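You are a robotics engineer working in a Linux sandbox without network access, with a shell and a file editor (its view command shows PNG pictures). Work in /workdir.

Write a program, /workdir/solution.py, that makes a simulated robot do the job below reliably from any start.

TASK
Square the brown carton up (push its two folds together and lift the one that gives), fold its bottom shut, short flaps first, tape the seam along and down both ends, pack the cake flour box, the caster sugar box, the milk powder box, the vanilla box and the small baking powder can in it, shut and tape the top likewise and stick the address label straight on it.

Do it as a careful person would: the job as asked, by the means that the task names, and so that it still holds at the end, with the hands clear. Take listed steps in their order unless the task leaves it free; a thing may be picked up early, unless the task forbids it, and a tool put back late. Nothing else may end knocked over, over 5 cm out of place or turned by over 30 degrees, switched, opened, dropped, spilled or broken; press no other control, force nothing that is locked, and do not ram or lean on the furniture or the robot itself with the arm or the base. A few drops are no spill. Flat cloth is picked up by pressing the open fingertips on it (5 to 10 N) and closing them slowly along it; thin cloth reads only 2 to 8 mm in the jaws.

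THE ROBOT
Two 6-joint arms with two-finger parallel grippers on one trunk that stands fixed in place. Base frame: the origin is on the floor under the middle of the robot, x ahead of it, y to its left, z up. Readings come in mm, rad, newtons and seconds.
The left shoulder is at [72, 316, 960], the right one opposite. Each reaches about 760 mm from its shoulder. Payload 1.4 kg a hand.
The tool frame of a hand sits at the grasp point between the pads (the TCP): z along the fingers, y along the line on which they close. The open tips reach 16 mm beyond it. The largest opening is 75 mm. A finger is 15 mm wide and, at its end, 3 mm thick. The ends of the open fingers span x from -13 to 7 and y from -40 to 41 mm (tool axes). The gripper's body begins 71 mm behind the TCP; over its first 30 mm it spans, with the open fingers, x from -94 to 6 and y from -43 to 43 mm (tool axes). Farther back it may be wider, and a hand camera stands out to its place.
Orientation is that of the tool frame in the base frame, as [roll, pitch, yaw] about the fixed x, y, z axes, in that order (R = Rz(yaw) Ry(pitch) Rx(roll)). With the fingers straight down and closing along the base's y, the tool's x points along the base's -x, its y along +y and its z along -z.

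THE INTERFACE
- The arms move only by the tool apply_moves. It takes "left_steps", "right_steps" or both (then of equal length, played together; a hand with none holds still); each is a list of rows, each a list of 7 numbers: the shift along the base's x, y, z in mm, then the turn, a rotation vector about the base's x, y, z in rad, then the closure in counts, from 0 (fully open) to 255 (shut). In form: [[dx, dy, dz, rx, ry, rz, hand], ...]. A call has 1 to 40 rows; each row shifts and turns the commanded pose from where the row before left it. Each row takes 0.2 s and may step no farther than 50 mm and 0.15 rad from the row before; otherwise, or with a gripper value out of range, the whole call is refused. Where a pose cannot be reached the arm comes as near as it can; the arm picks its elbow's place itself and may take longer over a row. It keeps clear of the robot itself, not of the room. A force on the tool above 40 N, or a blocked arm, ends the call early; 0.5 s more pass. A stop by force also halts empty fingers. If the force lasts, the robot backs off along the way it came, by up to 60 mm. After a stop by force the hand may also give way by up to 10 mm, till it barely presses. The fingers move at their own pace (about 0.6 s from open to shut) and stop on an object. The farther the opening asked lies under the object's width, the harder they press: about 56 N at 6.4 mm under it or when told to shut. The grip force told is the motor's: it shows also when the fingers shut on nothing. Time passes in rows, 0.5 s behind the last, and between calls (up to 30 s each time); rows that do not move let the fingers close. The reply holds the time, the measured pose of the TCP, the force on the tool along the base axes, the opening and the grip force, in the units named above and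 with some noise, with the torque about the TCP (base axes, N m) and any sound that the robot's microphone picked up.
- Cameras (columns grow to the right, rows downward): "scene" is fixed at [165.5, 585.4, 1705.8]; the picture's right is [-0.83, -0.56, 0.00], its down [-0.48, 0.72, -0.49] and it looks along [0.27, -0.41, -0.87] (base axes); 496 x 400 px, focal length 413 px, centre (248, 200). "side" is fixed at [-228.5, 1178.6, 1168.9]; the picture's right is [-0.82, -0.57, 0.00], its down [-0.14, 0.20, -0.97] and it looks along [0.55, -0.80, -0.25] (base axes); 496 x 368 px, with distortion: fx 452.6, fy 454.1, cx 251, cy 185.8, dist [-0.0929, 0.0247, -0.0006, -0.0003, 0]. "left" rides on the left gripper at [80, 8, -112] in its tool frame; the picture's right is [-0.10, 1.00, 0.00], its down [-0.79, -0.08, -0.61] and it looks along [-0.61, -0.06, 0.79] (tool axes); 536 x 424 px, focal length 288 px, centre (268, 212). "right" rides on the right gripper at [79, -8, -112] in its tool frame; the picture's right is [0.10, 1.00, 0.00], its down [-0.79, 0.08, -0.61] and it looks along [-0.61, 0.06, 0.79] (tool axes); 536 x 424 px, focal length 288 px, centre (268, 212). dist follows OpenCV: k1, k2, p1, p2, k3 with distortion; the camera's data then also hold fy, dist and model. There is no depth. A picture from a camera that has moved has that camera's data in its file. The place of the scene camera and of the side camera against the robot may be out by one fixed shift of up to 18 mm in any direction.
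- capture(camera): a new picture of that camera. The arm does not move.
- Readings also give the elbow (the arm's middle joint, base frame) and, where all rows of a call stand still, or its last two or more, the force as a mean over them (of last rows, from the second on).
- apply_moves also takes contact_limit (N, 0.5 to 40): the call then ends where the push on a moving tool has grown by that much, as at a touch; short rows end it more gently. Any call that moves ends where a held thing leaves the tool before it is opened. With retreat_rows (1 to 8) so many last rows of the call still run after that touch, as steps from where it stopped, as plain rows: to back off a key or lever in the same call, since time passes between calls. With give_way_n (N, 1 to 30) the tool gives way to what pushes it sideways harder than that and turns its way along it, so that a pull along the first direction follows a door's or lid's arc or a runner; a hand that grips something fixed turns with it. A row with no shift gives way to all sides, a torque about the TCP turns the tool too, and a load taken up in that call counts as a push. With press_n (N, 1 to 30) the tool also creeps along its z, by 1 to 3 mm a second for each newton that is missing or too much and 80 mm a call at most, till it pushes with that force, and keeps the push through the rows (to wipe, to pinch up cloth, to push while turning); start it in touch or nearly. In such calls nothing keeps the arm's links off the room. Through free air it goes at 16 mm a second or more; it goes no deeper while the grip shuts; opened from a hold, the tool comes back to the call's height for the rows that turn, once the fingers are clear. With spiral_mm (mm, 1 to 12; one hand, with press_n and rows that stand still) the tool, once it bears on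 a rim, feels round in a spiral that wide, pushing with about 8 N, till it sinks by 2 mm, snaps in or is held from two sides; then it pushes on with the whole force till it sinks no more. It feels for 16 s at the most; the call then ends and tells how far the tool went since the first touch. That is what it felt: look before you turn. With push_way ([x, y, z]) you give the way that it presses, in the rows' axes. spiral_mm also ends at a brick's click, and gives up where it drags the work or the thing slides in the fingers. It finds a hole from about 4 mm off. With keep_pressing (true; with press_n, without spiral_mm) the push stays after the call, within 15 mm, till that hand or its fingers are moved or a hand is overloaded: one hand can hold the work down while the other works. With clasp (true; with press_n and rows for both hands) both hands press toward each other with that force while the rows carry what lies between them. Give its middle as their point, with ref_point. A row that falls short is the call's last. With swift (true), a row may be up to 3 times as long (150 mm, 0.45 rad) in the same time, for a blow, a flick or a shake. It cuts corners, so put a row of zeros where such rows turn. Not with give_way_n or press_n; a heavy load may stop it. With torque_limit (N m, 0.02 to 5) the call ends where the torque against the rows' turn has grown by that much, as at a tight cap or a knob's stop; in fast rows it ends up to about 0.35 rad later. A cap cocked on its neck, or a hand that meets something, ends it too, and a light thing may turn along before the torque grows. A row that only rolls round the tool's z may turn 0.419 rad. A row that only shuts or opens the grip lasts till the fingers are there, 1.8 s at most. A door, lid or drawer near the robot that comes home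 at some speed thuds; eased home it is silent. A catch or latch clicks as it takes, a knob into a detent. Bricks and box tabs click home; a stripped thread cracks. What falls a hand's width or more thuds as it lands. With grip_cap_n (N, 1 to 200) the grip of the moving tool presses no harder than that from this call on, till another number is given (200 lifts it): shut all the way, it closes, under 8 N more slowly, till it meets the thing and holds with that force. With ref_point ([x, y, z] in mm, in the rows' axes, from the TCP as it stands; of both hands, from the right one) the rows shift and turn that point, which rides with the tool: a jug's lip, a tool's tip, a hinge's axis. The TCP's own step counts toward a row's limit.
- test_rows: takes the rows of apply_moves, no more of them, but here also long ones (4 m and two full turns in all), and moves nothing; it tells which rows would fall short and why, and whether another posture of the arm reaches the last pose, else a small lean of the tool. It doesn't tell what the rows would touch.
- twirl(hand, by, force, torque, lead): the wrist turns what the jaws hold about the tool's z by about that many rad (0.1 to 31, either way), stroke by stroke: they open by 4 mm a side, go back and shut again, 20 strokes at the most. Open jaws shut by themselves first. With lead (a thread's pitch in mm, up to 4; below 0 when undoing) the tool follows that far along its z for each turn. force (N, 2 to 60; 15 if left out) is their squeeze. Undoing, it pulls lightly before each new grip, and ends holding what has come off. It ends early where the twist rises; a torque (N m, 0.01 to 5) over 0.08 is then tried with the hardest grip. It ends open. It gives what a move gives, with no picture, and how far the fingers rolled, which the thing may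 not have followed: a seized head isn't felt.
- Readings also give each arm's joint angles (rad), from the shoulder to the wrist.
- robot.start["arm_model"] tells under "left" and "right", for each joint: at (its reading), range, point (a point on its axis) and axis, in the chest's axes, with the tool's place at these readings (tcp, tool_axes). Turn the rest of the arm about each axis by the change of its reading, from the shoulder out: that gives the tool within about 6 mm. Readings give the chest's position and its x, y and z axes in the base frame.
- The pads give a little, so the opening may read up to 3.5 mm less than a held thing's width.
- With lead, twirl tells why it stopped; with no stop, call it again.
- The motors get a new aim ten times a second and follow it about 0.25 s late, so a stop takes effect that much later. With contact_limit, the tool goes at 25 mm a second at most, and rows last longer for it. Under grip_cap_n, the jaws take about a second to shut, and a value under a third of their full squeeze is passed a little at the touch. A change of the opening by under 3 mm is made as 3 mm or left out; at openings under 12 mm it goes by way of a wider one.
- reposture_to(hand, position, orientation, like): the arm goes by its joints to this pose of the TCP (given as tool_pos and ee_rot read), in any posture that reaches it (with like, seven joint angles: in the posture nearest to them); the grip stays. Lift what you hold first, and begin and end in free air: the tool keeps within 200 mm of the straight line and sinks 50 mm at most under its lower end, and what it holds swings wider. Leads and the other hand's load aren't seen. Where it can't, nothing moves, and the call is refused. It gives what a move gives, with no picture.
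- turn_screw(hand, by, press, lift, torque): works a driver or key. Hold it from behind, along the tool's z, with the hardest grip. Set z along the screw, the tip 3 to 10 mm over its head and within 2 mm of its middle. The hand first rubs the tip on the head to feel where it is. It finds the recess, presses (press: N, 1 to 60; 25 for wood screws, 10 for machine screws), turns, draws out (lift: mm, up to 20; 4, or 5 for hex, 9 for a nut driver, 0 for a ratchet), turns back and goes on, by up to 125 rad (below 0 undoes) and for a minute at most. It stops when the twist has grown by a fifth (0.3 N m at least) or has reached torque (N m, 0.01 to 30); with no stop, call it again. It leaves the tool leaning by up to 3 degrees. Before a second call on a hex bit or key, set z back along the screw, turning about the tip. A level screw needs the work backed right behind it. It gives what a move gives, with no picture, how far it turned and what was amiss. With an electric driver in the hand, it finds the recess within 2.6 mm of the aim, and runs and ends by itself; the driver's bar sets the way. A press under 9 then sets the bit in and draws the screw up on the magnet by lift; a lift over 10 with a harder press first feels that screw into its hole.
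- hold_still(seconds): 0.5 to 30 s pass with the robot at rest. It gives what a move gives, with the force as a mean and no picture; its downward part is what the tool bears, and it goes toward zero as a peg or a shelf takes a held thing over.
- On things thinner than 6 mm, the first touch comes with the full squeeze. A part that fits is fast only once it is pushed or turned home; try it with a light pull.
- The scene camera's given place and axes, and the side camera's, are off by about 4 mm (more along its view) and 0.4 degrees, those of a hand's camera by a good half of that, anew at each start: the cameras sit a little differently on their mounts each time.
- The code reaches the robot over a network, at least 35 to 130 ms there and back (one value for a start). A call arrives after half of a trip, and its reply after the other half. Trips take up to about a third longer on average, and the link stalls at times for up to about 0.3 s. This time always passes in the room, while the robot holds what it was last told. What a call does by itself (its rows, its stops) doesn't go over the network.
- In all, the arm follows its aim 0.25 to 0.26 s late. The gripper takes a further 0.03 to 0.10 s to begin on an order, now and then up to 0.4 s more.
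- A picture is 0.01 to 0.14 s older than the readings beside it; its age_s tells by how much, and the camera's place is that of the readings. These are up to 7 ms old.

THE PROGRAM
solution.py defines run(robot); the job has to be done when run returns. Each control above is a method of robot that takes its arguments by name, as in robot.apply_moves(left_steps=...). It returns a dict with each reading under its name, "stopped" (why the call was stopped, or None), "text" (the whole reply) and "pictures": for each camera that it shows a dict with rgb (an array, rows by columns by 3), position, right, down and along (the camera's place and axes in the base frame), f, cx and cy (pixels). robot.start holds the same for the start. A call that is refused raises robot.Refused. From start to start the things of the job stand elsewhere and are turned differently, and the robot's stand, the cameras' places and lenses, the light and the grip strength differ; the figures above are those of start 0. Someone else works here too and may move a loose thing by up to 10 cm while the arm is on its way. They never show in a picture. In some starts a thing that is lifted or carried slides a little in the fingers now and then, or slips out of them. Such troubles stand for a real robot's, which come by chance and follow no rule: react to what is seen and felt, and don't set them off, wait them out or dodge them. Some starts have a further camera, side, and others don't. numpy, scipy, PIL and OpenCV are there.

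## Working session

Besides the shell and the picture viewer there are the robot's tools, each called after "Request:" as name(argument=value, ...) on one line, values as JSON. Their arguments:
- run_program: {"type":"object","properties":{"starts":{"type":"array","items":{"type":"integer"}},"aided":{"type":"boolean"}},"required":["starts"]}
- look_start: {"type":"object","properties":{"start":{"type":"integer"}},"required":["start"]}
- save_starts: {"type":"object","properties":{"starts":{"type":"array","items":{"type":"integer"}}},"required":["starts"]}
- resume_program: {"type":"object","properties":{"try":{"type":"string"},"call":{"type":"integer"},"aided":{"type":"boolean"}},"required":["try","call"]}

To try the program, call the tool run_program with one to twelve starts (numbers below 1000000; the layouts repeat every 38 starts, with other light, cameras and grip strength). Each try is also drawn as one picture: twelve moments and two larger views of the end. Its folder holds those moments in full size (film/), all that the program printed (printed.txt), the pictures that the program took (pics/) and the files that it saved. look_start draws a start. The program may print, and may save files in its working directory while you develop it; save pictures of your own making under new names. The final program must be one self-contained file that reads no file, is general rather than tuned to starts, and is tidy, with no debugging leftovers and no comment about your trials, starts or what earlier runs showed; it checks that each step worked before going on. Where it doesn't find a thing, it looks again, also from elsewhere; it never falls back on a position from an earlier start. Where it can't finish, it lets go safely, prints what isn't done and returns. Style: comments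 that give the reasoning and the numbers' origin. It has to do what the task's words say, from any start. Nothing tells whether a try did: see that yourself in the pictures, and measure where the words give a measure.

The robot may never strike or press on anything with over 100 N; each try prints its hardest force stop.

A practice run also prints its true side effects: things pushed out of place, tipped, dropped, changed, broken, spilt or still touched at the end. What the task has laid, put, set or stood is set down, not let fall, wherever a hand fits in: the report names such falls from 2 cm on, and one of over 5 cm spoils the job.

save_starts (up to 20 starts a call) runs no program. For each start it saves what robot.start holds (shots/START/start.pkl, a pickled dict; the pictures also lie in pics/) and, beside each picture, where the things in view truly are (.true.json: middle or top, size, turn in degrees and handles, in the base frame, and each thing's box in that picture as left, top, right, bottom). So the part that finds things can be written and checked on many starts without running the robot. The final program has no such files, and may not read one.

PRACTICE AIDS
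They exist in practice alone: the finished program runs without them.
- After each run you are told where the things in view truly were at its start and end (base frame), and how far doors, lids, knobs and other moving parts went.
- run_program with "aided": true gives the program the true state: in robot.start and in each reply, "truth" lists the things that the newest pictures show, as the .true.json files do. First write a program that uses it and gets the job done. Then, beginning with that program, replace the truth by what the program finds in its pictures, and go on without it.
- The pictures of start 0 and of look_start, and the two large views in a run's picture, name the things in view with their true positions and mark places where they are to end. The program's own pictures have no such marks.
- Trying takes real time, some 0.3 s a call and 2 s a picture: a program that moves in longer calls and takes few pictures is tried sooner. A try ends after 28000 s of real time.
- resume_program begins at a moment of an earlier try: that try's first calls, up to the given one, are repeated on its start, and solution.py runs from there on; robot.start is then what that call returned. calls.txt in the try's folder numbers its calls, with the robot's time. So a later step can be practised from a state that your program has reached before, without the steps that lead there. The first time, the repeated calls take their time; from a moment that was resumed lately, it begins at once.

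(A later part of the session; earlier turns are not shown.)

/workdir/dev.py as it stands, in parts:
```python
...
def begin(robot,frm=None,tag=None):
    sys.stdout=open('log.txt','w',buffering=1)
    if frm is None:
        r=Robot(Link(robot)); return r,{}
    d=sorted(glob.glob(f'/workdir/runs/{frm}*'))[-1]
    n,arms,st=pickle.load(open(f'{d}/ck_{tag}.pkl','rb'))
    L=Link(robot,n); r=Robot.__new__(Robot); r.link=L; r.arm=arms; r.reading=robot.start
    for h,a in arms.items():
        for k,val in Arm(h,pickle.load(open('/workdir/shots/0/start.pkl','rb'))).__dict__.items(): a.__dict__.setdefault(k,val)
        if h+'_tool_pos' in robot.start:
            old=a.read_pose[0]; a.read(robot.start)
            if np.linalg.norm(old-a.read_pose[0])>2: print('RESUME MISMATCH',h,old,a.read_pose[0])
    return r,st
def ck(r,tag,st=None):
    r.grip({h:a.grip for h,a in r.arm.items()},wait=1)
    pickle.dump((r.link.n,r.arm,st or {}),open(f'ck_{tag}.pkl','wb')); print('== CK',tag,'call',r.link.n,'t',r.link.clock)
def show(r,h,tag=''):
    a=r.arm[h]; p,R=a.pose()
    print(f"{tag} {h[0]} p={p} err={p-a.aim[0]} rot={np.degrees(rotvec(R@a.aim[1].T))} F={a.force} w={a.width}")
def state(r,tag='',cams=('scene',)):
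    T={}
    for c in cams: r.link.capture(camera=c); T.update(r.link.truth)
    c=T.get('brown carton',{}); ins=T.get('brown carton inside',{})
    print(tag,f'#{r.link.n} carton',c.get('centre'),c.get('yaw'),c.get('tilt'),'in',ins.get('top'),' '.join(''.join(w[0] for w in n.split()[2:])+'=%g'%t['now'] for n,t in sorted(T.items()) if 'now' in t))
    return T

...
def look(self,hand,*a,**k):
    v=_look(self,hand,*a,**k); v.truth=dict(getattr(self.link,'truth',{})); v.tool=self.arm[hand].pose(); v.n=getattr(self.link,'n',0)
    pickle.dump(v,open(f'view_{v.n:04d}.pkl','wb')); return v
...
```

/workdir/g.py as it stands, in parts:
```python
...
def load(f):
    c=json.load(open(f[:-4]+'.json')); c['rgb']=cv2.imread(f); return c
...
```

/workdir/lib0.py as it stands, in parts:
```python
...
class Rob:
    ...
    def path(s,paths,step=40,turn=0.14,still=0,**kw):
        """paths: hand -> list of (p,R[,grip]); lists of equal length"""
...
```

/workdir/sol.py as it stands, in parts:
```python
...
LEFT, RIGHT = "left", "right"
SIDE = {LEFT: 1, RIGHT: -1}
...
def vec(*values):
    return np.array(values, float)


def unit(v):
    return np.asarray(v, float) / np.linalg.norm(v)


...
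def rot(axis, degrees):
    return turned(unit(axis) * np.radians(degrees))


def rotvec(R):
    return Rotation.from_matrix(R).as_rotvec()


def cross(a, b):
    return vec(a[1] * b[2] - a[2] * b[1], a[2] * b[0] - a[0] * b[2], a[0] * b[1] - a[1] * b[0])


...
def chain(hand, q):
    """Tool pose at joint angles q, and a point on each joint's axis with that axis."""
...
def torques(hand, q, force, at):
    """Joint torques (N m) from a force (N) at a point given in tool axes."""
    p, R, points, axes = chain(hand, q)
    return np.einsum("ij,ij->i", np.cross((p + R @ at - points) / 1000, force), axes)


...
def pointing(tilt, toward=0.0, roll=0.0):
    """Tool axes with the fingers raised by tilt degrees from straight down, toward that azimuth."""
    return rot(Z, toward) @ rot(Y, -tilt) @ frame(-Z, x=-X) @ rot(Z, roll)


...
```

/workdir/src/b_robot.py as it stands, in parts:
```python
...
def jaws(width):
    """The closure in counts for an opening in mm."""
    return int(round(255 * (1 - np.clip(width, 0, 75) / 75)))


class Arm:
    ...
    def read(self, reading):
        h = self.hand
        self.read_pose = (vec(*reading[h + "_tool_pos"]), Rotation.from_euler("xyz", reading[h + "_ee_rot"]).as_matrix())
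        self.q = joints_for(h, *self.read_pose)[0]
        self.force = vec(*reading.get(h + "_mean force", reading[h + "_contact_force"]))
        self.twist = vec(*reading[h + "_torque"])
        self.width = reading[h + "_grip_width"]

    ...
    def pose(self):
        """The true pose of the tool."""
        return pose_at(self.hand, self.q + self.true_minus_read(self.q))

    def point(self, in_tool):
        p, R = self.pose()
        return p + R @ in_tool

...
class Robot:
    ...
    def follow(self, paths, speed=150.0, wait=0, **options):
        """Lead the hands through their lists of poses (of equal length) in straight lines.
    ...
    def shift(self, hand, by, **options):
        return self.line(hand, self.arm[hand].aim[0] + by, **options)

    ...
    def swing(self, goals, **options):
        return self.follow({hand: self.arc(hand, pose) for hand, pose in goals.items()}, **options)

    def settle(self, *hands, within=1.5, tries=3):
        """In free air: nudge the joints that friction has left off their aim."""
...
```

Request:
resume_program(try="009_start36", call=25, aided=true)

```text
start 36: the program ran to its end; ended at 69 s after 34 calls; force stops 0; side effects: kit carton is still touched; kit carton right is still touched; kit carton left is still touched; picture: runs/013_start36/film.png
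truly, at the start (base frame, mm): brown carton middle [423.0, 95.0, 742.0], turned -88.0 degrees; cake flour box middle [457.0, 333.0, 764.0], turned -170.0 degrees; brown carton inside top [379.0, 94.0, 818.0], turned -88.0 degrees; caster sugar box middle [442.0, 417.0, 761.0], turned -170.0 degrees; milk powder box middle [472.0, 500.0, 759.0], turned -170.0 degrees; vanilla box middle [455.0, 566.0, 758.0], turned -170.0 degrees; small baking powder can middle [365.0, 514.0, 764.0], turned -170.0 degrees; address label middle [393.0, -417.0, 823.0], turned -88.0 degrees; brown carton back bottom flap middle [338.0, -57.0, 751.0], turned to 0.0 degrees (shut 90.0, open 0.0); brown carton front bottom flap middle [334.0, 92.0, 742.0], turned to 0.0 degrees (shut 90.0, open 0.0); brown carton left bottom flap middle [337.0, 128.0, 748.0], turned to 0.0 degrees (shut 90.0, open 0.0); brown carton back wall middle [427.0, -55.0, 751.0], turned to 178.0 degrees (shut 90.0, open 0.0); brown carton left wall middle [422.0, 130.0, 748.0], turned to 2.0 degrees (shut 90.0, open 0.0); brown carton back top flap middle [516.0, -53.0, 751.0], turned to 0.0 degrees (shut 90.0, open 0.0); brown carton front top flap middle [512.0, 97.0, 742.0], turned to 0.0 degrees (shut 90.0, open 0.0); brown carton left top flap middle [507.0, 132.0, 748.0], turned to 0.0 degrees (shut 90.0, open 0.0)
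truly, at the end (base frame, mm): brown carton middle [419.0, 99.0, 742.0], turned -90.0 degrees; cake flour box middle [457.0, 333.0, 764.0], turned -170.0 degrees; brown carton inside top [375.0, 99.0, 819.0], turned -90.0 degrees; caster sugar box middle [442.0, 417.0, 761.0], turned -170.0 degrees; milk powder box middle [472.0, 500.0, 759.0], turned -170.0 degrees; vanilla box middle [455.0, 566.0, 758.0], turned -170.0 degrees; small baking powder can middle [365.0, 514.0, 764.0], turned -170.0 degrees; address label middle [393.0, -417.0, 823.0], turned -88.0 degrees; brown carton right wall middle [420.0, -86.0, 746.0], turned to 3.6 degrees (shut 90.0, open 0.0); brown carton left wall middle [419.0, 134.0, 751.0], turned to 3.6 degrees (shut 90.0, open 0.0); brown carton left bottom flap middle [334.0, 134.0, 751.0], turned to 0.0 degrees (shut 90.0, open 0.0); brown carton right bottom flap middle [335.0, -86.0, 746.0], turned to -0.0 degrees (shut 90.0, open 0.0); brown carton back wall middle [419.0, -51.0, 755.0], turned to 176.4 degrees (shut 90.0, open 0.0); red tape gun middle [477.0, -268.0, 777.0], turned 2.0 degrees; brown carton left top flap middle [504.0, 135.0, 751.0], turned to 0.0 degrees (shut 90.0, open 0.0); brown carton front bottom flap middle [330.0, 99.0, 742.0], turned to 0.0 degrees (shut 90.0, open 0.0)
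truly, parts that move: brown carton back bottom flap turns from 90 (shut) to 0 (open) degrees: 0 at the start, 0 to 0 on the way, 0 at the end; brown carton front bottom flap turns from 90 (shut) to 0 (open) degrees: 0 at the start, 0 to 0 on the way, 0 at the end; brown carton left bottom flap turns from 90 (shut) to 0 (open) degrees: 0 at the start, 0 to 0 on the way, 0 at the end; brown carton back wall turns from 90 (shut) to 0 (open) degrees: 178 at the start, 176.4 to 178 on the way, 176.4 at the end; brown carton left wall turns from 90 (shut) to 0 (open) degrees: 2 at the start, 2 to 3.6 on the way, 3.6 at the end; brown carton back top flap turns from 90 (shut) to 0 (open) degrees: 0 at the start, 0 to 0 on the way, 0 at the end; brown carton front top flap turns from 90 (shut) to 0 (open) degrees: 0 at the start, 0 to 0 on the way, 0 at the end; brown carton left top flap turns from 90 (shut) to 0 (open) degrees: 0 at the start, 0 to 0 on the way, 0 at the end
```

```bash
cd /workdir; cat runs/013*/log.txt; cat > kfit.py <<'E'
from dev import *
D=[]
for fn in glob.glob('runs/%s*/lag.pkl'%sys.argv[1]):
    f=open(fn,'rb')
    while True:
        try: h,q,qc,F,M=pickle.load(f)
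        except EOFError: break
        D.append((torques(h,q,F,np.zeros(3))+chain(h,q)[3]@M,q-qc))
D=np.array(D)
for j in range(6):
    k,b=np.polyfit(D[:,1,j],D[:,0,j],1); print(j+1,round(k,1),round(b,2),np.std(D[:,0,j]-k*D[:,1,j]-b).round(2),np.abs(D[:,0,j]).max().round(1))
E
python3 kfit.py 013
```

```text
start #26 carton [423.0, 95.0, 742.0] -88.0 0 in [379.0, 94.0, 818.0] bbf=0 fbf=0 lbf=0 lw=2
touch l tip [389.  213.2 741. ] rot [-1.  -0.1 -0.5] F [-5.2  1.6  7.9]
touch r tip [ 399.4 -176.1  739.3] rot [0.5 0.4 0.7] F [-3.8 -2.5  7.1]
up l tip [389.4 213.5 742.5] rot [-1.1 -0.1 -0.3] F [ 0.9 -0.4 -3.5]
up r tip [ 403.7 -178.7  744.5] rot [-0.4 -0.3  0. ] F [ 1.8  0.1 -2.5]
at l tip [390.1 211.1 741.7] rot [-0.2  0.3  0.9] F [-0.6  5.8  3.7]
at r tip [ 402.4 -167.9  744.5] rot [-0.2 -0.4 -0.3] F [ 1.6 -0.5 -1.3]
== CK at call 41 t 57.8
F4 l tip [387.9 203.2 741.8] rot [-0.1  0.3 -0. ] F [ 1.5  2.9 -0.9]
F4 r tip [ 401.4 -164.6  745.3] rot [ 0.1 -0.1 -0.2] F [ 1.8 -2.4 -3.1]
F4 #43 carton [423.0, 100.0, 742.0] -89.0 0 in [379.0, 100.0, 818.0] bw=178 fbf=0 lbf=0 ltf=0 lw=2 rbf=-0 rw=2
F8 l tip [387.9 203.2 741.6] rot [-0.1  0.2  0.3] F [ 1.4  6.1 -1. ]
F8 r tip [ 398.4 -164.6  745.3] rot [-0.2  0.7 -0.2] F [ 2.1 -5.8 -3.3]
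F8 #45 carton [422.0, 100.0, 742.0] -89.0 0 in [377.0, 100.0, 818.0] bw=178 fbf=0 lbf=0 ltf=0 lw=2 rbf=-0 rw=2
F12 l tip [388.5 203.4 741.2] rot [0.2 0.1 0.4] F [ 1.   9.7 -0.4]
F12 r tip [ 397.7 -164.3  746.8] rot [-0.3  1.  -0.3] F [ 1.8 -9.7 -3.8]
F12 #47 carton [421.0, 100.0, 742.0] -89.0 0 in [376.0, 100.0, 819.0] bw=178 fbf=0 lbf=0 ltf=0 lw=2 rbf=-0 rw=2
F16 l tip [389.2 203.8 741.5] rot [ 0.3 -0.1  0.5] F [-0.1 13.4  0.2]
F16 r tip [ 398.  -164.2  749.7] rot [-0.4  0.9 -0.5] F [  2.2 -14.1  -1.1]
F16 #49 carton [421.0, 100.0, 743.0] -89.0 1 in [376.0, 100.0, 820.0] bw=178 fbf=0 lbf=0 ltf=0 lw=2 rbf=-0 rw=2
F20 l tip [389.4 204.  740.7] rot [ 0.5 -0.1  0.6] F [-0.6 16.7  0.4]
F20 r tip [ 397.2 -164.1  749.5] rot [-0.6  1.1 -0.5] F [  2.7 -17.1  -0.1]
F20 #51 carton [420.0, 100.0, 743.0] -90.0 1 in [376.0, 100.0, 820.0] bw=178 fbf=0 lbf=0 ltf=0 lw=2 rbf=-0 rw=2
F24 l tip [389.8 204.1 740.5] rot [ 0.8 -0.1  0.8] F [-0.1 20.5 -0.9]
F24 r tip [ 396.8 -164.1  749.1] rot [-0.7  1.4 -0.8] F [  2.4 -20.2  -0.1]
F24 #53 carton [420.0, 100.0, 742.0] -90.0 0 in [375.0, 99.0, 819.0] bw=176.5 fbf=0 lbf=0 ltf=0 lw=3.5 rbf=-0 rw=3.5
F28 l tip [389.9 204.9 740.1] rot [ 1.  -0.2  1. ] F [ 0.8 24.3 -0.5]
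F28 r tip [ 397.3 -163.8  748.7] rot [-0.8  1.3 -0.9] F [  2.7 -23.9  -0.2]
F28 #55 carton [420.0, 99.0, 742.0] -90.0 0 in [375.0, 99.0, 819.0] bw=176.5 fbf=0 lbf=0 ltf=0 lw=3.5 rbf=-0 rw=3.5
F32 l tip [390.5 204.9 740.3] rot [ 1.1 -0.2  1. ] F [-0.2 27.4 -0.5]
F32 r tip [ 396.7 -163.7  748.7] rot [-0.8  1.4 -1.1] F [  2.4 -26.5   0.2]
F32 #57 carton [419.0, 99.0, 742.0] -90.0 0 in [375.0, 99.0, 819.0] bw=176.4 fbf=0 lbf=0 ltf=0 lw=3.6 rbf=-0 rw=3.6
1 75.4 -0.1 0.3 9.9
2 33.7 -0.3 0.4 1.5
3 51.3 0.08 0.26 1.0
4 -0.5 -0.03 0.21 0.5
5 8.8 0.08 0.29 4.3
6 9.0 -0.02 0.08 1.1
```

```bash
cd /workdir
cat > solution.py <<'E'
import sys; sys.path.insert(0,'/workdir')
from dev import *
def run(robot):
    r,st=begin(robot,'013','at')
    A,B,u,v,R,tip=(st[k] for k in 'A B u v R tip'.split())
    def at(h,p,RR=None):
        RR=R[h] if RR is None else RR
        return (p-RR@tip[h],RR)
    def sh(t):
        for h in SIDE: print(t,h[0],'tip',r.arm[h].point(tip[h]),'rot',np.degrees(rotvec(r.arm[h].pose()[1]@r.arm[h].aim[1].T)),'F',r.arm[h].force)
    def C(t): t=np.radians(t); return B+3.5*Z+150*(-v*np.cos(t)+Z*np.sin(t))
    last=2
    for th,F in ((2,8),(3,16),(4,24),(6,24),(10,20),(15,14),(25,9),(40,6),(60,4),(80,3),(92,3)):
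        d=unit(A+3.5*Z-C(th))
        for h,s in SIDE.items(): r.arm[h].push=(-s*F*d,tip[h])
        ts=np.linspace(last,th,3)[1:]; last=th
        r.follow({LEFT:[at(LEFT,A+2*Z)]*2,RIGHT:[at(RIGHT,C(t)) for t in ts]},speed=50,wait=1)
        sh('th%d'%th); T=state(r,'th%d'%th)
    r.look(LEFT); r.look(RIGHT)
    ck(r,'sq',st)
    for h in SIDE: r.arm[h].push=(0*Z,tip[h])
    r.shift(RIGHT,-40*v+30*Z,wait=2); state(r,'released')
    r.link.hold_still(seconds=5); state(r,'5s')
E
```

```text
(no output)
```

Request:
resume_program(try="013_start36", call=41, aided=true)

```text
start 36: the program ran to its end; ended at 83 s after 29 calls; force stops 0; side effects: kit carton left is still touched; picture: runs/014_start36/film.png
truly, at the start (base frame, mm): brown carton middle [423.0, 95.0, 742.0], turned -88.0 degrees; cake flour box middle [457.0, 333.0, 764.0], turned -170.0 degrees; brown carton inside top [379.0, 94.0, 818.0], turned -88.0 degrees; caster sugar box middle [442.0, 417.0, 761.0], turned -170.0 degrees; milk powder box middle [472.0, 500.0, 759.0], turned -170.0 degrees; vanilla box middle [455.0, 566.0, 758.0], turned -170.0 degrees; small baking powder can middle [365.0, 514.0, 764.0], turned -170.0 degrees; address label middle [393.0, -417.0, 823.0], turned -88.0 degrees; brown carton back bottom flap middle [338.0, -57.0, 751.0], turned to 0.0 degrees (shut 90.0, open 0.0); brown carton front bottom flap middle [334.0, 92.0, 742.0], turned to 0.0 degrees (shut 90.0, open 0.0); brown carton left bottom flap middle [337.0, 128.0, 748.0], turned to 0.0 degrees (shut 90.0, open 0.0); brown carton back wall middle [427.0, -55.0, 751.0], turned to 178.0 degrees (shut 90.0, open 0.0); brown carton left wall middle [422.0, 130.0, 748.0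], turned to 2.0 degrees (shut 90.0, open 0.0); brown carton back top flap middle [516.0, -53.0, 751.0], turned to 0.0 degrees (shut 90.0, open 0.0); brown carton front top flap middle [512.0, 97.0, 742.0], turned to 0.0 degrees (shut 90.0, open 0.0); brown carton left top flap middle [507.0, 132.0, 748.0], turned to 0.0 degrees (shut 90.0, open 0.0)
truly, at the end (base frame, mm): brown carton middle [421.0, 93.0, 742.0], turned -88.0 degrees; cake flour box middle [457.0, 333.0, 764.0], turned -170.0 degrees; brown carton inside top [376.0, 92.0, 818.0], turned -88.0 degrees; caster sugar box middle [442.0, 417.0, 761.0], turned -170.0 degrees; milk powder box middle [472.0, 500.0, 759.0], turned -170.0 degrees; vanilla box middle [455.0, 566.0, 758.0], turned -170.0 degrees; small baking powder can middle [365.0, 514.0, 764.0], turned -170.0 degrees; address label middle [393.0, -417.0, 823.0], turned -88.0 degrees; brown carton left wall middle [419.0, 143.0, 788.0], turned to 34.7 degrees (shut 90.0, open 0.0); brown carton left bottom flap middle [334.0, 139.0, 788.0], turned to 0.0 degrees (shut 90.0, open 0.0); brown carton back wall middle [426.0, -30.0, 831.0], turned to 145.3 degrees (shut 90.0, open 0.0); brown carton left top flap middle [504.0, 146.0, 788.0], turned to 0.0 degrees (shut 90.0, open 0.0); brown carton back bottom flap middle [337.0, -33.0, 831.0], turned to 0.0 degrees (shut 90.0, open 0.0); brown carton front bottom flap middle [332.0, 90.0, 742.0], turned to 0.4 degrees (shut 90.0, open 0.0); brown carton back top flap middle [515.0, -26.0, 831.0], turned to 0.0 degrees (shut 90.0, open 0.0); brown carton front top flap middle [510.0, 97.0, 742.0], turned to 1.1 degrees (shut 90.0, open 0.0)
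truly, parts that move: brown carton back bottom flap turns from 90 (shut) to 0 (open) degrees: 0 at the start, 0 to 0 on the way, 0 at the end; brown carton front bottom flap turns from 90 (shut) to 0 (open) degrees: 0 at the start, 0 to 0.4 on the way, 0.4 at the end; brown carton left bottom flap turns from 90 (shut) to 0 (open) degrees: 0 at the start, 0 to 0 on the way, 0 at the end; brown carton back wall turns from 90 (shut) to 0 (open) degrees: 178 at the start, 88.1 to 178 on the way, 145.3 at the end; brown carton left wall turns from 90 (shut) to 0 (open) degrees: 2 at the start, 2 to 91.9 on the way, 34.7 at the end; brown carton back top flap turns from 90 (shut) to 0 (open) degrees: 0 at the start, 0 to 0 on the way, 0 at the end; brown carton front top flap turns from 90 (shut) to 0 (open) degrees: 0 at the start, 0 to 1.1 on the way, 1.1 at the end; brown carton left top flap turns from 90 (shut) to 0 (open) degrees: 0 at the start, 0 to 0 on the way, 0 at the end
```

```bash
cd /workdir; cat $(ls -d runs/* | tail -1)/log.txt
```

```text
th2 l tip [388.1 203.  741.7] rot [-0.1  0.3  0.1] F [ 2.   6.7 -1.5]
th2 r tip [ 400.1 -164.6  746.5] rot [-0.2  0.2  0. ] F [ 2.  -6.5 -3.8]
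th2 #43 carton None None None in [378.0, 99.0, 819.0] bbf=0 btf=0 bw=178 fbf=0 ftf=0 lbf=0 ltf=0 lw=2
th3 l tip [388.9 203.3 741.7] rot [0.1 0.3 0.4] F [ 2.2 13.3 -2.1]
th3 r tip [ 395.8 -164.6  746.6] rot [-0.6  1.4 -0.2] F [  2.1 -14.3  -0.9]
th3 #45 carton None None None in [375.0, 99.0, 819.0] bbf=0 btf=0 bw=178 fbf=0 ftf=0 lbf=0 ltf=0 lw=2
th4 l tip [389.5 204.1 740.6] rot [0.7 0.3 0.9] F [ 0.3 20.8 -2.2]
th4 r tip [ 394.5 -164.4  746.8] rot [-0.9  1.9 -0.5] F [  2.4 -19.5   0.2]
th4 #47 carton None None None in [374.0, 99.0, 819.0] bbf=0 btf=0 bw=178 fbf=0 ftf=0 lbf=0 ltf=0 lw=2
th6 l tip [389.5 204.  740.7] rot [0.7 0.4 0.9] F [ 1.4 21.2 -2.9]
th6 r tip [ 394.1 -164.3  751.4] rot [-0.9  1.8 -0.5] F [  2.6 -21.7  -3.2]
th6 #49 carton None None None in [373.0, 100.0, 820.0] bbf=0 btf=0 bw=178 fbf=0 ftf=0 lbf=0 ltf=0 lw=2
th10 l tip [389.1 203.6 741.4] rot [0.3 0.3 0.7] F [ 0.3 17.5 -2.6]
th10 r tip [ 395.5 -163.9  764.2] rot [-0.6  1.3 -0.3] F [  2.2 -18.6  -2.3]
th10 #51 carton None None None in [374.0, 103.0, 824.0] bbf=0 btf=0 bw=178 fbf=0 ftf=0 lbf=0 ltf=0 lw=2
th15 l tip [388.7 202.8 742.2] rot [0.  0.4 0.5] F [ 0.7 13.8 -3.5]
th15 r tip [ 401.4 -162.9  780.4] rot [-0.4  0.2 -0. ] F [  0.  -13.7  -2.1]
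th15 #53 carton None None None in [376.0, 105.0, 829.0] bbf=0 btf=0 bw=178 fbf=0 ftf=0 lbf=0 ltf=0 lw=2
th25 l tip [387.2 202.1 742.5] rot [-0.4  0.4  0.2] F [1.  9.8 0. ]
th25 r tip [ 407.4 -158.7  806.2] rot [-1.1 -1.3 -0.9] F [  0.3 -11.8  -1.1]
th25 #55 carton None None None in [378.0, 110.0, 835.0] bbf=0 btf=0 bw=178 fbf=0 ftf=0 lbf=0 ltf=0 lw=2
th40 l tip [387.5 203.5 742.5] rot [-0.5  0.4  0.5] F [-0.6  6.9 -2.4]
th40 r tip [ 415.  -148.4  839.9] rot [-3.  -2.5 -2.9] F [  1.4 -11.1  -0.2]
th40 #57 carton None None None in [379.0, 120.0, 843.0] bbf=0 btf=0 bw=178 fbf=0 ftf=0 lbf=0 ltf=0 lw=2.1
th60 l tip [389.1 208.4 741.4] rot [0.5 0.3 1.4] F [ 1.   4.7 -0.7]
th60 r tip [ 424.4 -115.4  879.7] rot [-4.2 -4.8 -4.9] F [ 0.7 -6.2 -0.5]
th60 #59 carton [429.0, 108.0, 758.0] -85.0 8 in [384.0, 115.0, 834.0] bbf=0 btf=0 bw=144.6 fbf=0 lbf=0 ltf=0 lw=35.4 rtf=-0
th80 l tip [388.5 205.9 741.6] rot [0.3 0.3 1. ] F [ 1.3  3.7 -2.3]
th80 r tip [395.4 -42.9 892.7] rot [ 0.1 -0.4  0.4] F [-3.1 -3.8  0.8]
th80 #61 carton [420.0, 102.0, 743.0] -89.0 0 in [375.0, 101.0, 819.0] bbf=0 btf=0 bw=101.3 fbf=0 lbf=0 ltf=0 lw=78.7 rtf=-0
th92 l tip [388.3 205.8 741.6] rot [0.3 0.3 1. ] F [ 0.8  2.5 -3. ]
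th92 r tip [395.6  -9.5 896.3] rot [ 0.5 -0.5  0.4] F [-3.8 -4.   0.9]
th92 #63 carton [420.0, 102.0, 743.0] -89.0 1 in [375.0, 101.0, 820.0] bbf=0 btf=0 bw=88.2 fbf=0 lbf=0 ltf=0 lw=91.8 rtf=-0
== CK sq call 66 t 75.6
released #68 carton [421.0, 94.0, 742.0] -88.0 0 in [376.0, 92.0, 818.0] bbf=0 btf=0 bw=145.2 fbf=0.4 lbf=0 ltf=0 lw=34.8 rw=34.8
5s #70 carton [421.0, 93.0, 742.0] -88.0 0 in [376.0, 92.0, 818.0] bbf=0 btf=0 bw=145.3 fbf=0.4 lbf=0 ltf=0 lw=34.7 rw=34.7
```

```bash
cd /workdir
cat > solution.py <<'E'
import sys; sys.path.insert(0,'/workdir')
from dev import *
def run(robot):
    r,st=begin(robot,'014','sq')
    A,B,u,v,R,tip=(st[k] for k in 'A B u v R tip'.split())
    B=B+6*v
    def at(h,p,RR=None):
        RR=R[h] if RR is None else RR
        return (p-RR@tip[h],RR)
    def C(t,rad=150): t=np.radians(t); return B+3.5*Z+rad*(-v*np.cos(t)+Z*np.sin(t))
    for h in SIDE: r.arm[h].push=(0*Z,tip[h])
    r.follow({RIGHT:[at(RIGHT,C(102))]},speed=50,wait=1); state(r,'102')
    r.follow({LEFT:[at(LEFT,A+40*v+70*Z-20*u),at(LEFT,A+100*v+230*Z-120*u)]},speed=150); state(r,'left off')
    last=102
    for th in (115,130,145,160):
        r.follow({RIGHT:[at(RIGHT,C(t)) for t in np.linspace(last,th,4)[1:]]},speed=50,wait=2); show(r,RIGHT); state(r,'at%d'%th)
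        back=(th-10,th-20,th-30,th-40,th-50)
        for t in back:
            r.follow({RIGHT:[at(RIGHT,C(t))]},speed=60,wait=1); state(r,'   back%d'%t)
        last=back[-1]
    r.look(LEFT)
E
```

```text
(no output)
```

Request:
resume_program(try="014_start36", call=66, aided=true)

```text
start 36: the program ran to its end; ended at 125 s after 53 calls; force stops 0; side effects: kit tray was pushed out of place; picture: runs/015_start36/film.png
truly, at the start (base frame, mm): brown carton middle [423.0, 95.0, 742.0], turned -88.0 degrees; cake flour box middle [457.0, 333.0, 764.0], turned -170.0 degrees; brown carton inside top [379.0, 94.0, 818.0], turned -88.0 degrees; caster sugar box middle [442.0, 417.0, 761.0], turned -170.0 degrees; milk powder box middle [472.0, 500.0, 759.0], turned -170.0 degrees; vanilla box middle [455.0, 566.0, 758.0], turned -170.0 degrees; small baking powder can middle [365.0, 514.0, 764.0], turned -170.0 degrees; address label middle [393.0, -417.0, 823.0], turned -88.0 degrees; brown carton back bottom flap middle [338.0, -57.0, 751.0], turned to 0.0 degrees (shut 90.0, open 0.0); brown carton front bottom flap middle [334.0, 92.0, 742.0], turned to 0.0 degrees (shut 90.0, open 0.0); brown carton left bottom flap middle [337.0, 128.0, 748.0], turned to 0.0 degrees (shut 90.0, open 0.0); brown carton back wall middle [427.0, -55.0, 751.0], turned to 178.0 degrees (shut 90.0, open 0.0); brown carton left wall middle [422.0, 130.0, 748.0], turned to 2.0 degrees (shut 90.0, open 0.0); brown carton back top flap middle [516.0, -53.0, 751.0], turned to 0.0 degrees (shut 90.0, open 0.0); brown carton front top flap middle [512.0, 97.0, 742.0], turned to 0.0 degrees (shut 90.0, open 0.0); brown carton left top flap middle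 [507.0, 132.0, 748.0], turned to 0.0 degrees (shut 90.0, open 0.0)
truly, at the end (base frame, mm): brown carton middle [415.0, 231.0, 742.0], turned -82.0 degrees; cake flour box middle [449.0, 406.0, 764.0], turned -168.0 degrees; brown carton inside top [371.0, 225.0, 818.0], turned -82.0 degrees; caster sugar box middle [432.0, 489.0, 761.0], turned -168.0 degrees; milk powder box middle [461.0, 574.0, 759.0], turned -169.0 degrees; vanilla box middle [442.0, 640.0, 758.0], turned -169.0 degrees; small baking powder can middle [353.0, 585.0, 764.0], turned -169.0 degrees; address label middle [393.0, -417.0, 823.0], turned -88.0 degrees; brown carton back wall middle [435.0, 83.0, 751.0], turned to 178.0 degrees (shut 90.0, open 0.0); brown carton back bottom flap middle [347.0, 71.0, 751.0], turned to 0.4 degrees (shut 90.0, open 0.0); brown carton back top flap middle [523.0, 95.0, 751.0], turned to 0.2 degrees (shut 90.0, open 0.0); brown carton left bottom flap middle [326.0, 255.0, 748.0], turned to 0.1 degrees (shut 90.0, open 0.0); brown carton front bottom flap middle [327.0, 220.0, 742.0], turned to 0.1 degrees (shut 90.0, open 0.0); brown carton left wall middle [410.0, 266.0, 748.0], turned to 2.0 degrees (shut 90.0, open 0.0); brown carton front top flap middle [503.0, 243.0, 742.0], turned to 0.3 degrees (shut 90.0, open 0.0); brown carton left top flap middle [494.0, 277.0, 749.0], turned to -1.0 degrees (shut 90.0, open 0.0)
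truly, parts that move: brown carton back bottom flap turns from 90 (shut) to 0 (open) degrees: 0 at the start, 0 to 0.4 on the way, 0.4 at the end; brown carton front bottom flap turns from 90 (shut) to 0 (open) degrees: 0 at the start, 0 to 0.1 on the way, 0.1 at the end; brown carton left bottom flap turns from 90 (shut) to 0 (open) degrees: 0 at the start, 0 to 0.1 on the way, 0.1 at the end; brown carton back wall turns from 90 (shut) to 0 (open) degrees: 178 at the start, 177.8 to 178 on the way, 178 at the end; brown carton left wall turns from 90 (shut) to 0 (open) degrees: 2 at the start, 2 to 2.2 on the way, 2 at the end; brown carton back top flap turns from 90 (shut) to 0 (open) degrees: 0 at the start, 0 to 0.2 on the way, 0.2 at the end; brown carton front top flap turns from 90 (shut) to 0 (open) degrees: 0 at the start, 0 to 0.3 on the way, 0.3 at the end; brown carton left top flap turns from 90 (shut) to 0 (open) degrees: 0 at the start, -1 to 0 on the way, -1 at the end
```

```bash
cd /workdir; cat $(ls -d runs/* | tail -1)/log.txt
```

```text
RESUME MISMATCH left [397.5 221.1 762.6] [398.9 225.3 762.5]
RESUME MISMATCH right [399.8  -4.5 931.3] [ 482.8  -43.  1012. ]
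102 #68 carton [450.0, 154.0, 823.0] -66.0 48 in [387.0, 188.0, 874.0] bw=177.8 fbf=-0 lbf=0 ltf=0 lw=2.2 rbf=-0 rtf=-0 rw=2.2
left off #70 carton [415.0, 231.0, 742.0] -82.0 0 in [371.0, 225.0, 818.0] bbf=0.4 btf=0.2 bw=178 fbf=0.1 lbf=0.1 lw=2 rbf=0 rw=2
 r p=[393.7  40.4 898.2] err=[ 1.6 -0.6  6.3] rot=[ 0.6 -1.1  0.1] F=[-2.9 -3.   0.2] w=0.0
at115 #72 carton [415.0, 231.0, 742.0] -82.0 0 in [371.0, 225.0, 818.0] bbf=0.4 btf=0.2 bw=178 fbf=0.1 lbf=0.1 lw=2 rbf=0 rw=2
   back105 #74 carton [415.0, 231.0, 742.0] -82.0 0 in [371.0, 225.0, 818.0] bbf=0.4 btf=0.2 bw=178 fbf=0.1 lbf=0.1 lw=2 rbf=0 rw=2
   back95 #76 carton [415.0, 231.0, 742.0] -82.0 0 in [371.0, 225.0, 818.0] bbf=0.4 btf=0.2 bw=178 fbf=0.1 lbf=0.1 lw=2 rbf=0 rw=2
   back85 #78 carton [415.0, 231.0, 742.0] -82.0 0 in [371.0, 225.0, 818.0] bbf=0.4 btf=0.2 bw=178 fbf=0.1 lbf=0.1 lw=2 rbf=0 rw=2
   back75 #80 carton [415.0, 231.0, 742.0] -82.0 0 in [371.0, 225.0, 818.0] bbf=0.4 btf=0.2 bw=178 fbf=0.1 lbf=0.1 rbf=0 rw=2
   back65 #82 carton [415.0, 231.0, 742.0] -82.0 0 in [371.0, 225.0, 818.0] bbf=0.4 btf=0.2 bw=178 fbf=0.1 lbf=0.1 rbf=0 rw=2
 r p=[393.3  73.7 878. ] err=[ 2.5 -0.2  7.2] rot=[ 0.5 -1.1 -0.1] F=[-2.7 -3.6  0.7] w=0.0
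at130 #84 carton [415.0, 231.0, 742.0] -82.0 0 in [371.0, 225.0, 818.0] bbf=0.4 btf=0.2 bw=178 fbf=0.1 lbf=0.1 lw=2 rbf=0 rw=2
   back120 #86 carton [415.0, 231.0, 742.0] -82.0 0 in [371.0, 225.0, 818.0] bbf=0.4 btf=0.2 bw=178 fbf=0.1 lbf=0.1 lw=2 rbf=0 rw=2
   back110 #88 carton [415.0, 231.0, 742.0] -82.0 0 in [371.0, 225.0, 818.0] bbf=0.4 btf=0.2 bw=178 fbf=0.1 lbf=0.1 lw=2 rbf=0 rw=2
   back100 #90 carton [415.0, 231.0, 742.0] -82.0 0 in [371.0, 225.0, 818.0] bbf=0.4 btf=0.2 bw=178 fbf=0.1 lbf=0.1 lw=2 rbf=0 rw=2
   back90 #92 carton [415.0, 231.0, 742.0] -82.0 0 in [371.0, 225.0, 818.0] bbf=0.4 btf=0.2 bw=178 fbf=0.1 lbf=0.1 lw=2 rbf=0 rw=2
   back80 #94 carton [415.0, 231.0, 742.0] -82.0 0 in [371.0, 225.0, 818.0] bbf=0.4 btf=0.2 bw=178 fbf=0.1 lbf=0.1 rbf=0 rw=2
 r p=[392.6 100.8 850.3] err=[2.6 0.4 8.4] rot=[ 0.5 -0.9 -0.1] F=[-2.8 -3.6  0.9] w=0.0
at145 #96 carton [415.0, 231.0, 742.0] -82.0 0 in [371.0, 225.0, 818.0] bbf=0.4 btf=0.2 bw=178 fbf=0.1 lbf=0.1 lw=2 rbf=0 rw=2
   back135 #98 carton [415.0, 231.0, 742.0] -82.0 0 in [371.0, 225.0, 818.0] bbf=0.4 btf=0.2 bw=178 fbf=0.1 lbf=0.1 lw=2 rbf=0 rw=2
   back125 #100 carton [415.0, 231.0, 742.0] -82.0 0 in [371.0, 225.0, 818.0] bbf=0.4 btf=0.2 bw=178 fbf=0.1 lbf=0.1 lw=2 rbf=0 rw=2
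   back115 #102 carton [415.0, 231.0, 742.0] -82.0 0 in [371.0, 225.0, 818.0] bbf=0.4 btf=0.2 bw=178 fbf=0.1 lbf=0.1 lw=2 rbf=0 rw=2
   back105 #104 carton [415.0, 231.0, 742.0] -82.0 0 in [371.0, 225.0, 818.0] bbf=0.4 btf=0.2 bw=178 fbf=0.1 lbf=0.1 lw=2 rbf=0 rw=2
   back95 #106 carton [415.0, 231.0, 742.0] -82.0 0 in [371.0, 225.0, 818.0] bbf=0.4 btf=0.2 bw=178 fbf=0.1 lbf=0.1 lw=2 rbf=0 rw=2
 r p=[392.3 118.1 816.1] err=[ 2.9 -0.3  8.9] rot=[ 0.6 -0.8 -0.2] F=[-2.6 -3.9  1.3] w=0.0
at160 #108 carton [415.0, 231.0, 742.0] -82.0 0 in [371.0, 225.0, 818.0] bbf=0.4 btf=0.2 bw=178 fbf=0.1 lbf=0.1 lw=2 rbf=0 rw=2
   back150 #110 carton [415.0, 231.0, 742.0] -82.0 0 in [371.0, 225.0, 818.0] bbf=0.4 btf=0.2 bw=178 fbf=0.1 lbf=0.1 lw=2 rbf=0 rw=2
   back140 #112 carton [415.0, 231.0, 742.0] -82.0 0 in [371.0, 225.0, 818.0] bbf=0.4 btf=0.2 bw=178 fbf=0.1 lbf=0.1 lw=2 rbf=0 rw=2
   back130 #114 carton [415.0, 231.0, 742.0] -82.0 0 in [371.0, 225.0, 818.0] bbf=0.4 btf=0.2 bw=178 fbf=0.1 lbf=0.1 lw=2 rbf=0 rw=2
   back120 #116 carton [415.0, 231.0, 742.0] -82.0 0 in [371.0, 225.0, 818.0] bbf=0.4 btf=0.2 bw=178 fbf=0.1 lbf=0.1 lw=2 rbf=0 rw=2
   back110 #118 carton [415.0, 231.0, 742.0] -82.0 0 in [371.0, 225.0, 818.0] bbf=0.4 btf=0.2 bw=178 fbf=0.1 lbf=0.1 lw=2 rbf=0 rw=2
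```

```bash
cd /workdir
python3 - <<'E'
s=open('dev.py').read()
s=s.replace("if np.linalg.norm(old-a.read_pose[0])>2: print('RESUME MISMATCH',h,old,a.read_pose[0])","if np.linalg.norm(old-a.read_pose[0])>2: print('RESUME MISMATCH',h,old,a.read_pose[0])\n            assert np.linalg.norm(old-a.read_pose[0])<8")
s+='''
def wall(T):
    for n in ('left wall','right wall'):
        if 'brown carton '+n in T: return T['brown carton '+n]['now']
    if 'brown carton back wall' in T: return 180-T['brown carton back wall']['now']
def peek(r,cams=('scene',)):
    T={}
    for c in cams: r.link.capture(camera=c); T.update(r.link.truth)
    return T
'''
open('dev.py','w').write(s)
E
cat > solution.py <<'E'
import sys; sys.path.insert(0,'/workdir')
from dev import *
def run(robot):
    r,st=begin(robot,'009','cal')
    first=True
    for wl,wr in ((0,3),(0,6),(0,9),(0,12),(0,15),(3,9),(6,9),(3,6),(3,12)):
        c=peek(r)['brown carton inside']; u=rot(Z,c['yaw']+90)@X; v=cross(Z,u); C=vec(*c['top'][:2],740)+44.5*u
        C=C-25*u; A=C+110*v; Cc=C-260*v
        R={h:rot(u,-s*35)@pointing(33,c['yaw']+90,0) for h,s in SIDE.items()}
        w={LEFT:wl,RIGHT:wr}
        tip={h:vec(7,-s*(3+w[h]/2),16) for h,s in SIDE.items()}
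        hz={h:(w[h]+6)*np.sin(np.radians(35)) for h in SIDE}
        def at(h,p): return (p+hz[h]*Z-R[h]@tip[h],R[h])
        def go(a,b,**k): r.follow({LEFT:[at(LEFT,a)],RIGHT:[at(RIGHT,b)]},**k)
        def tips(): return ' '.join(str(r.arm[h].point(tip[h])-hz[h]*Z) for h in SIDE)
        def push(F):
            for h,s in SIDE.items(): r.arm[h].push=(-s*F*v,tip[h])
        for h in SIDE: r.arm[h].grip=jaws(w[h])
        if first: r.swing({LEFT:at(LEFT,A+10*v+90*Z),RIGHT:at(RIGHT,Cc-10*v+90*Z)}); first=False
        go(A+6*v+14*Z,Cc-8*v+14*Z,speed=80,wait=4); r.settle(*SIDE,tries=2)
        go(A+6*v-3*Z,Cc-8*v-3*Z,speed=40,wait=1)
        print('--',wl,wr,[r.arm[h].width for h in SIDE],'touch',tips())
        push(8); go(A-1*Z,Cc-1*Z,speed=20,wait=2); print('   push',tips())
        push(12); go(A-1*Z,Cc+14*Z,speed=30,wait=1); out=[wall(peek(r))]
        for F in (16,20,24,28,32):
            if out[-1]>2.5: break
            push(F); go(A-1*Z,Cc+14*Z,wait=2); out.append(wall(peek(r)))
        print('   lift',tips(),'F',r.arm[RIGHT].force,[r.arm[h].width for h in SIDE],out)
        push(6); go(A,Cc+2*Z,speed=40,wait=1); push(0); go(A+8*v+3*Z,Cc-10*v+3*Z,speed=40,wait=1)
        print('   after',wall(peek(r)))
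E
```

```text
(no output)
```

Request:
resume_program(try="009_start36", call=25, aided=true)

```text
start 36: the program ran to its end; ended at 193 s after 178 calls; force stops 3, the hardest at 56 N; side effects: kit tray was pushed out of place; kit carton left is still touched; kit flour is still touched; picture: runs/016_start36/film.png
truly, at the start (base frame, mm): brown carton middle [423.0, 95.0, 742.0], turned -88.0 degrees; cake flour box middle [457.0, 333.0, 764.0], turned -170.0 degrees; brown carton inside top [379.0, 94.0, 818.0], turned -88.0 degrees; caster sugar box middle [442.0, 417.0, 761.0], turned -170.0 degrees; milk powder box middle [472.0, 500.0, 759.0], turned -170.0 degrees; vanilla box middle [455.0, 566.0, 758.0], turned -170.0 degrees; small baking powder can middle [365.0, 514.0, 764.0], turned -170.0 degrees; address label middle [393.0, -417.0, 823.0], turned -88.0 degrees; brown carton back bottom flap middle [338.0, -57.0, 751.0], turned to 0.0 degrees (shut 90.0, open 0.0); brown carton front bottom flap middle [334.0, 92.0, 742.0], turned to 0.0 degrees (shut 90.0, open 0.0); brown carton left bottom flap middle [337.0, 128.0, 748.0], turned to 0.0 degrees (shut 90.0, open 0.0); brown carton back wall middle [427.0, -55.0, 751.0], turned to 178.0 degrees (shut 90.0, open 0.0); brown carton left wall middle [422.0, 130.0, 748.0], turned to 2.0 degrees (shut 90.0, open 0.0); brown carton back top flap middle [516.0, -53.0, 751.0], turned to 0.0 degrees (shut 90.0, open 0.0); brown carton front top flap middle [512.0, 97.0, 742.0], turned to 0.0 degrees (shut 90.0, open 0.0); brown carton left top flap middle [507.0, 132.0, 748.0], turned to 0.0 degrees (shut 90.0, open 0.0)
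truly, at the end (base frame, mm): cake flour box middle [489.0, 563.0, 764.0], turned 145.0 degrees; brown carton inside top [373.0, 422.0, 818.0], turned -106.0 degrees; caster sugar box middle [501.0, 629.0, 761.0], turned 158.0 degrees; milk powder box middle [564.0, 686.0, 759.0], turned 164.0 degrees; vanilla box middle [579.0, 753.0, 758.0], turned 164.0 degrees; small baking powder can middle [471.0, 737.0, 764.0], turned 163.0 degrees; address label middle [393.0, -417.0, 823.0], turned -88.0 degrees; brown carton left wall middle [425.0, 443.0, 748.0], turned to 2.0 degrees (shut 90.0, open 0.0); brown carton left bottom flap middle [344.0, 468.0, 748.0], turned to 0.2 degrees (shut 90.0, open 0.0); brown carton front bottom flap middle [330.0, 435.0, 742.0], turned to 0.0 degrees (shut 90.0, open 0.0); brown carton right wall middle [363.0, 232.0, 744.0], turned to 2.0 degrees (shut 90.0, open 0.0); brown carton left top flap middle [507.0, 419.0, 748.0], turned to 0.2 degrees (shut 90.0, open 0.0); brown carton right top flap middle [445.0, 208.0, 744.0], turned to -0.0 degrees (shut 90.0, open 0.0); brown carton front top flap middle [501.0, 385.0, 742.0], turned to 0.1 degrees (shut 90.0, open 0.0); brown carton right bottom flap middle [282.0, 256.0, 744.0], turned to -0.0 degrees (shut 90.0, open 0.0); brown carton back wall middle [373.0, 266.0, 751.0], turned to 178.0 degrees (shut 90.0, open 0.0)
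truly, parts that move: brown carton back bottom flap turns from 90 (shut) to 0 (open) degrees: 0 at the start, 0 to 0.4 on the way, 0.4 at the end; brown carton front bottom flap turns from 90 (shut) to 0 (open) degrees: 0 at the start, 0 to 0.1 on the way, 0 at the end; brown carton left bottom flap turns from 90 (shut) to 0 (open) degrees: 0 at the start, 0 to 0.2 on the way, 0.2 at the end; brown carton back wall turns from 90 (shut) to 0 (open) degrees: 178 at the start, 173.4 to 178 on the way, 178 at the end; brown carton left wall turns from 90 (shut) to 0 (open) degrees: 2 at the start, 2 to 6.6 on the way, 2 at the end; brown carton back top flap turns from 90 (shut) to 0 (open) degrees: 0 at the start, 0 to 0.4 on the way, 0.4 at the end; brown carton front top flap turns from 90 (shut) to 0 (open) degrees: 0 at the start, 0 to 0.1 on the way, 0.1 at the end; brown carton left top flap turns from 90 (shut) to 0 (open) degrees: 0 at the start, 0 to 0.2 on the way, 0.2 at the end
```

```bash
cd /workdir; cat $(ls -d runs/* | tail -1)/log.txt
```

```text
-- 0 3 [0.0, 3.0] touch [391.7 211.  738. ] [ 409.6 -172.4  740. ]
   push [391.7 203.  740.2] [ 409.5 -164.1  742.2]
   lift [391.2 203.  739.7] [ 411.1 -163.6  754.3] F [  3.2 -12.5  -2.7] [0.0, 2.2] [6.6]
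   after 2.0
-- 0 6 [0.0, 5.7] touch [394.6 214.7 740. ] [ 411.5 -166.6  743.1]
   push [387.6 184.1 750.9] [ 398.7 -133.3  751.6]
   lift [336.  109.5 797.4] [339.1 -62.  809.9] F [-0.  -0.1 -2.2] [0.0, 5.7] [2.0, 2.0, 2.0, 2.0, 2.0, 2.0]
   after 2.0
-- 0 9 [0.0, 9.5] touch [402.3 241.4 739.8] [ 390.  -143.3  737.7]
   push [385.2 207.4 746.7] [ 388.5 -109.8  752.5]
   lift [333.  132.5 793.9] [334.3 -42.1 808.7] F [-0.3 -0.5 -2.6] [0.0, 9.5] [2.0, 2.0, 2.0, 2.0, 2.0, 2.0]
   after 2.0
-- 0 12 [0.0, 12.4] touch [405.7 255.7 748.7] [ 393.3 -122.   740.4]
   push [388.2 227.3 749.9] [387.5 -94.1 749.7]
   lift [334.6 149.8 798.2] [338.1 -18.6 815.2] F [-0.6 -0.4 -2.7] [0.0, 12.4] [2.0, 2.0, 2.0, 2.0, 2.0, 2.0]
   after 2.0
-- 0 15 [0.0, 15.4] touch [408.5 273.5 749.7] [ 419.7 -105.1  737. ]
   push [397.3 246.4 750.6] [415.8 -76.8 748.3]
   lift [350.  166.3 797.5] [349.8   2.1 809.4] F [-0.7 -0.8 -2.3] [0.0, 15.4] [2.0, 2.0, 2.0, 2.0, 2.0, 2.0]
   after 2.0
-- 3 9 [1.6, 8.9] touch [387.4 336.5 748.4] [378.3 -39.1 739.9]
   push [388.2 334.6 746.6] [381.1 -31.9 741.9]
   lift [329.  221.5 794.3] [328.8  76.4 837. ] F [-0.2 -0.5 -2.6] [1.9, 8.9] [2.0, 2.0, 2.0, 2.0, 2.0, 2.0]
   after 2.0
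-- 6 9 [5.4, 8.9] touch [391.6 410.  751.7] [349.9  31.  740.5]
   push [387.6 401.1 746.8] [351.1  38.4 742.5]
   lift [344.2 283.1 785.2] [314.8 156.8 865.4] F [ 0.2 -0.9 -2.3] [5.7, 8.9] [2.0, 2.0, 2.0, 2.0, 2.0, 2.0]
   after 2.0
-- 3 6 [1.9, 5.7] touch [411.2 473.3 753.1] [330.3  99.2 742.2]
   push [406.7 462.1 746.4] [332.4 103.5 741.5]
   ! 174 apply_moves stops so far: 1 | stopped in row 3 (right hand): the arm was blocked (hand on something outside); the commanded pose is now the measured one
   ! 176 apply_moves right hand out of reach, approached as far as the arm can: row 1 (row 1: the arm would meet the robot's body; short by 36.0 mm and 0.105 rad) | stops so far: 1
   ! 178 apply_moves right hand out of reach, approached as far as the arm can: row 1 (row 1: the arm would meet the robot's body; short by 24.0 mm and 0.07 rad) | stops so far: 1
   lift [383.4 384.  756. ] [323.7 136.8 772.2] F [0.3 1.1 0.5] [2.2, 5.4] [2.0, 2.0, 2.0, 2.0, 2.0, 2.0]
   ! 180 apply_moves stops so far: 2, the hardest at 52 N | stopped in row 4 (right hand): the force on the tool passed its limit at 52 N (the readings are from after the stop); the commanded pose is now the measured one
   ! 181 apply_moves stops so far: 2, the hardest at 52 N
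   after 2.0
   ! 184 apply_moves right hand out of reach, approached as far as the arm can: row 2 (row 2: the arm would meet the robot's body; short by 13.0 mm and 0.017 rad) | stops so far: 2, the hardest at 52 N
   ! 185 apply_moves right hand out of reach, approached as far as the arm can: row 1 (row 1: the arm would meet the robot's body; short by 29.0 mm and 0.035 rad) | stops so far: 2, the hardest at 52 N
   ! 186 apply_moves stops so far: 2, the hardest at 52 N
   ! 187 apply_moves stops so far: 2, the hardest at 52 N
-- 3 12 [1.9, 12.4] touch [402.3 497.9 741.9] [328.8 116.4 741.5]
   ! 188 apply_moves stops so far: 3, the hardest at 52 N | stopped in row 4 (right hand): the force on the tool passed its limit at 40 N (the readings are from after the stop); the commanded pose is now the measured one
   push [401.7 485.  745.2] [332.2 130.5 741.9]
   ! 189 apply_moves right hand out of reach, approached as far as the arm can: row 1 (row 1: the arm would meet the robot's body; short by 24.0 mm and 0.052 rad) | stops so far: 3, the hardest at 52 N
   ! 191 apply_moves right hand out of reach, approached as far as the arm can: row 1 (row 1: the arm would meet the robot's body; short by 25.0 mm and 0.07 rad) | stops so far: 3, the hardest at 52 N
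   ! 193 apply_moves right hand out of reach, approached as far as the arm can: row 1 (row 1: the arm would meet the robot's body; short by 24.0 mm and 0.07 rad) | stops so far: 3, the hardest at 52 N
   ! 195 apply_moves right hand out of reach, approached as far as the arm can: row 1 (row 1: the arm would meet the robot's body; short by 25.0 mm and 0.07 rad) | stops so far: 3, the hardest at 52 N
   ! 197 apply_moves right hand out of reach, approached as far as the arm can: row 1 (row 1: the arm would meet the robot's body; short by 24.0 mm and 0.07 rad) | stops so far: 3, the hardest at 52 N
   ! 199 apply_moves right hand out of reach, approached as far as the arm can: row 1 (row 1: the arm would meet the robot's body; short by 24.0 mm and 0.07 rad) | stops so far: 3, the hardest at 52 N
   lift [391.6 437.  744.2] [328.7 122.1 734. ] F [-0.4 -1.6 -1. ] [2.2, 12.4] [2.0, 2.0, 2.0, 2.0, 2.0, 2.0]
   ! 201 apply_moves stops so far: 4, the hardest at 56 N | stopped in row 5 (right hand): the force on the tool passed its limit at 56 N (the readings are from after the stop); the commanded pose is now the measured one
   ! 202 apply_moves right hand out of reach, approached as far as the arm can: row 1 (row 1: the arm would meet the robot's body; short by 33.0 mm and 0.07 rad) | stops so far: 4, the hardest at 56 N
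   after 2.0
```

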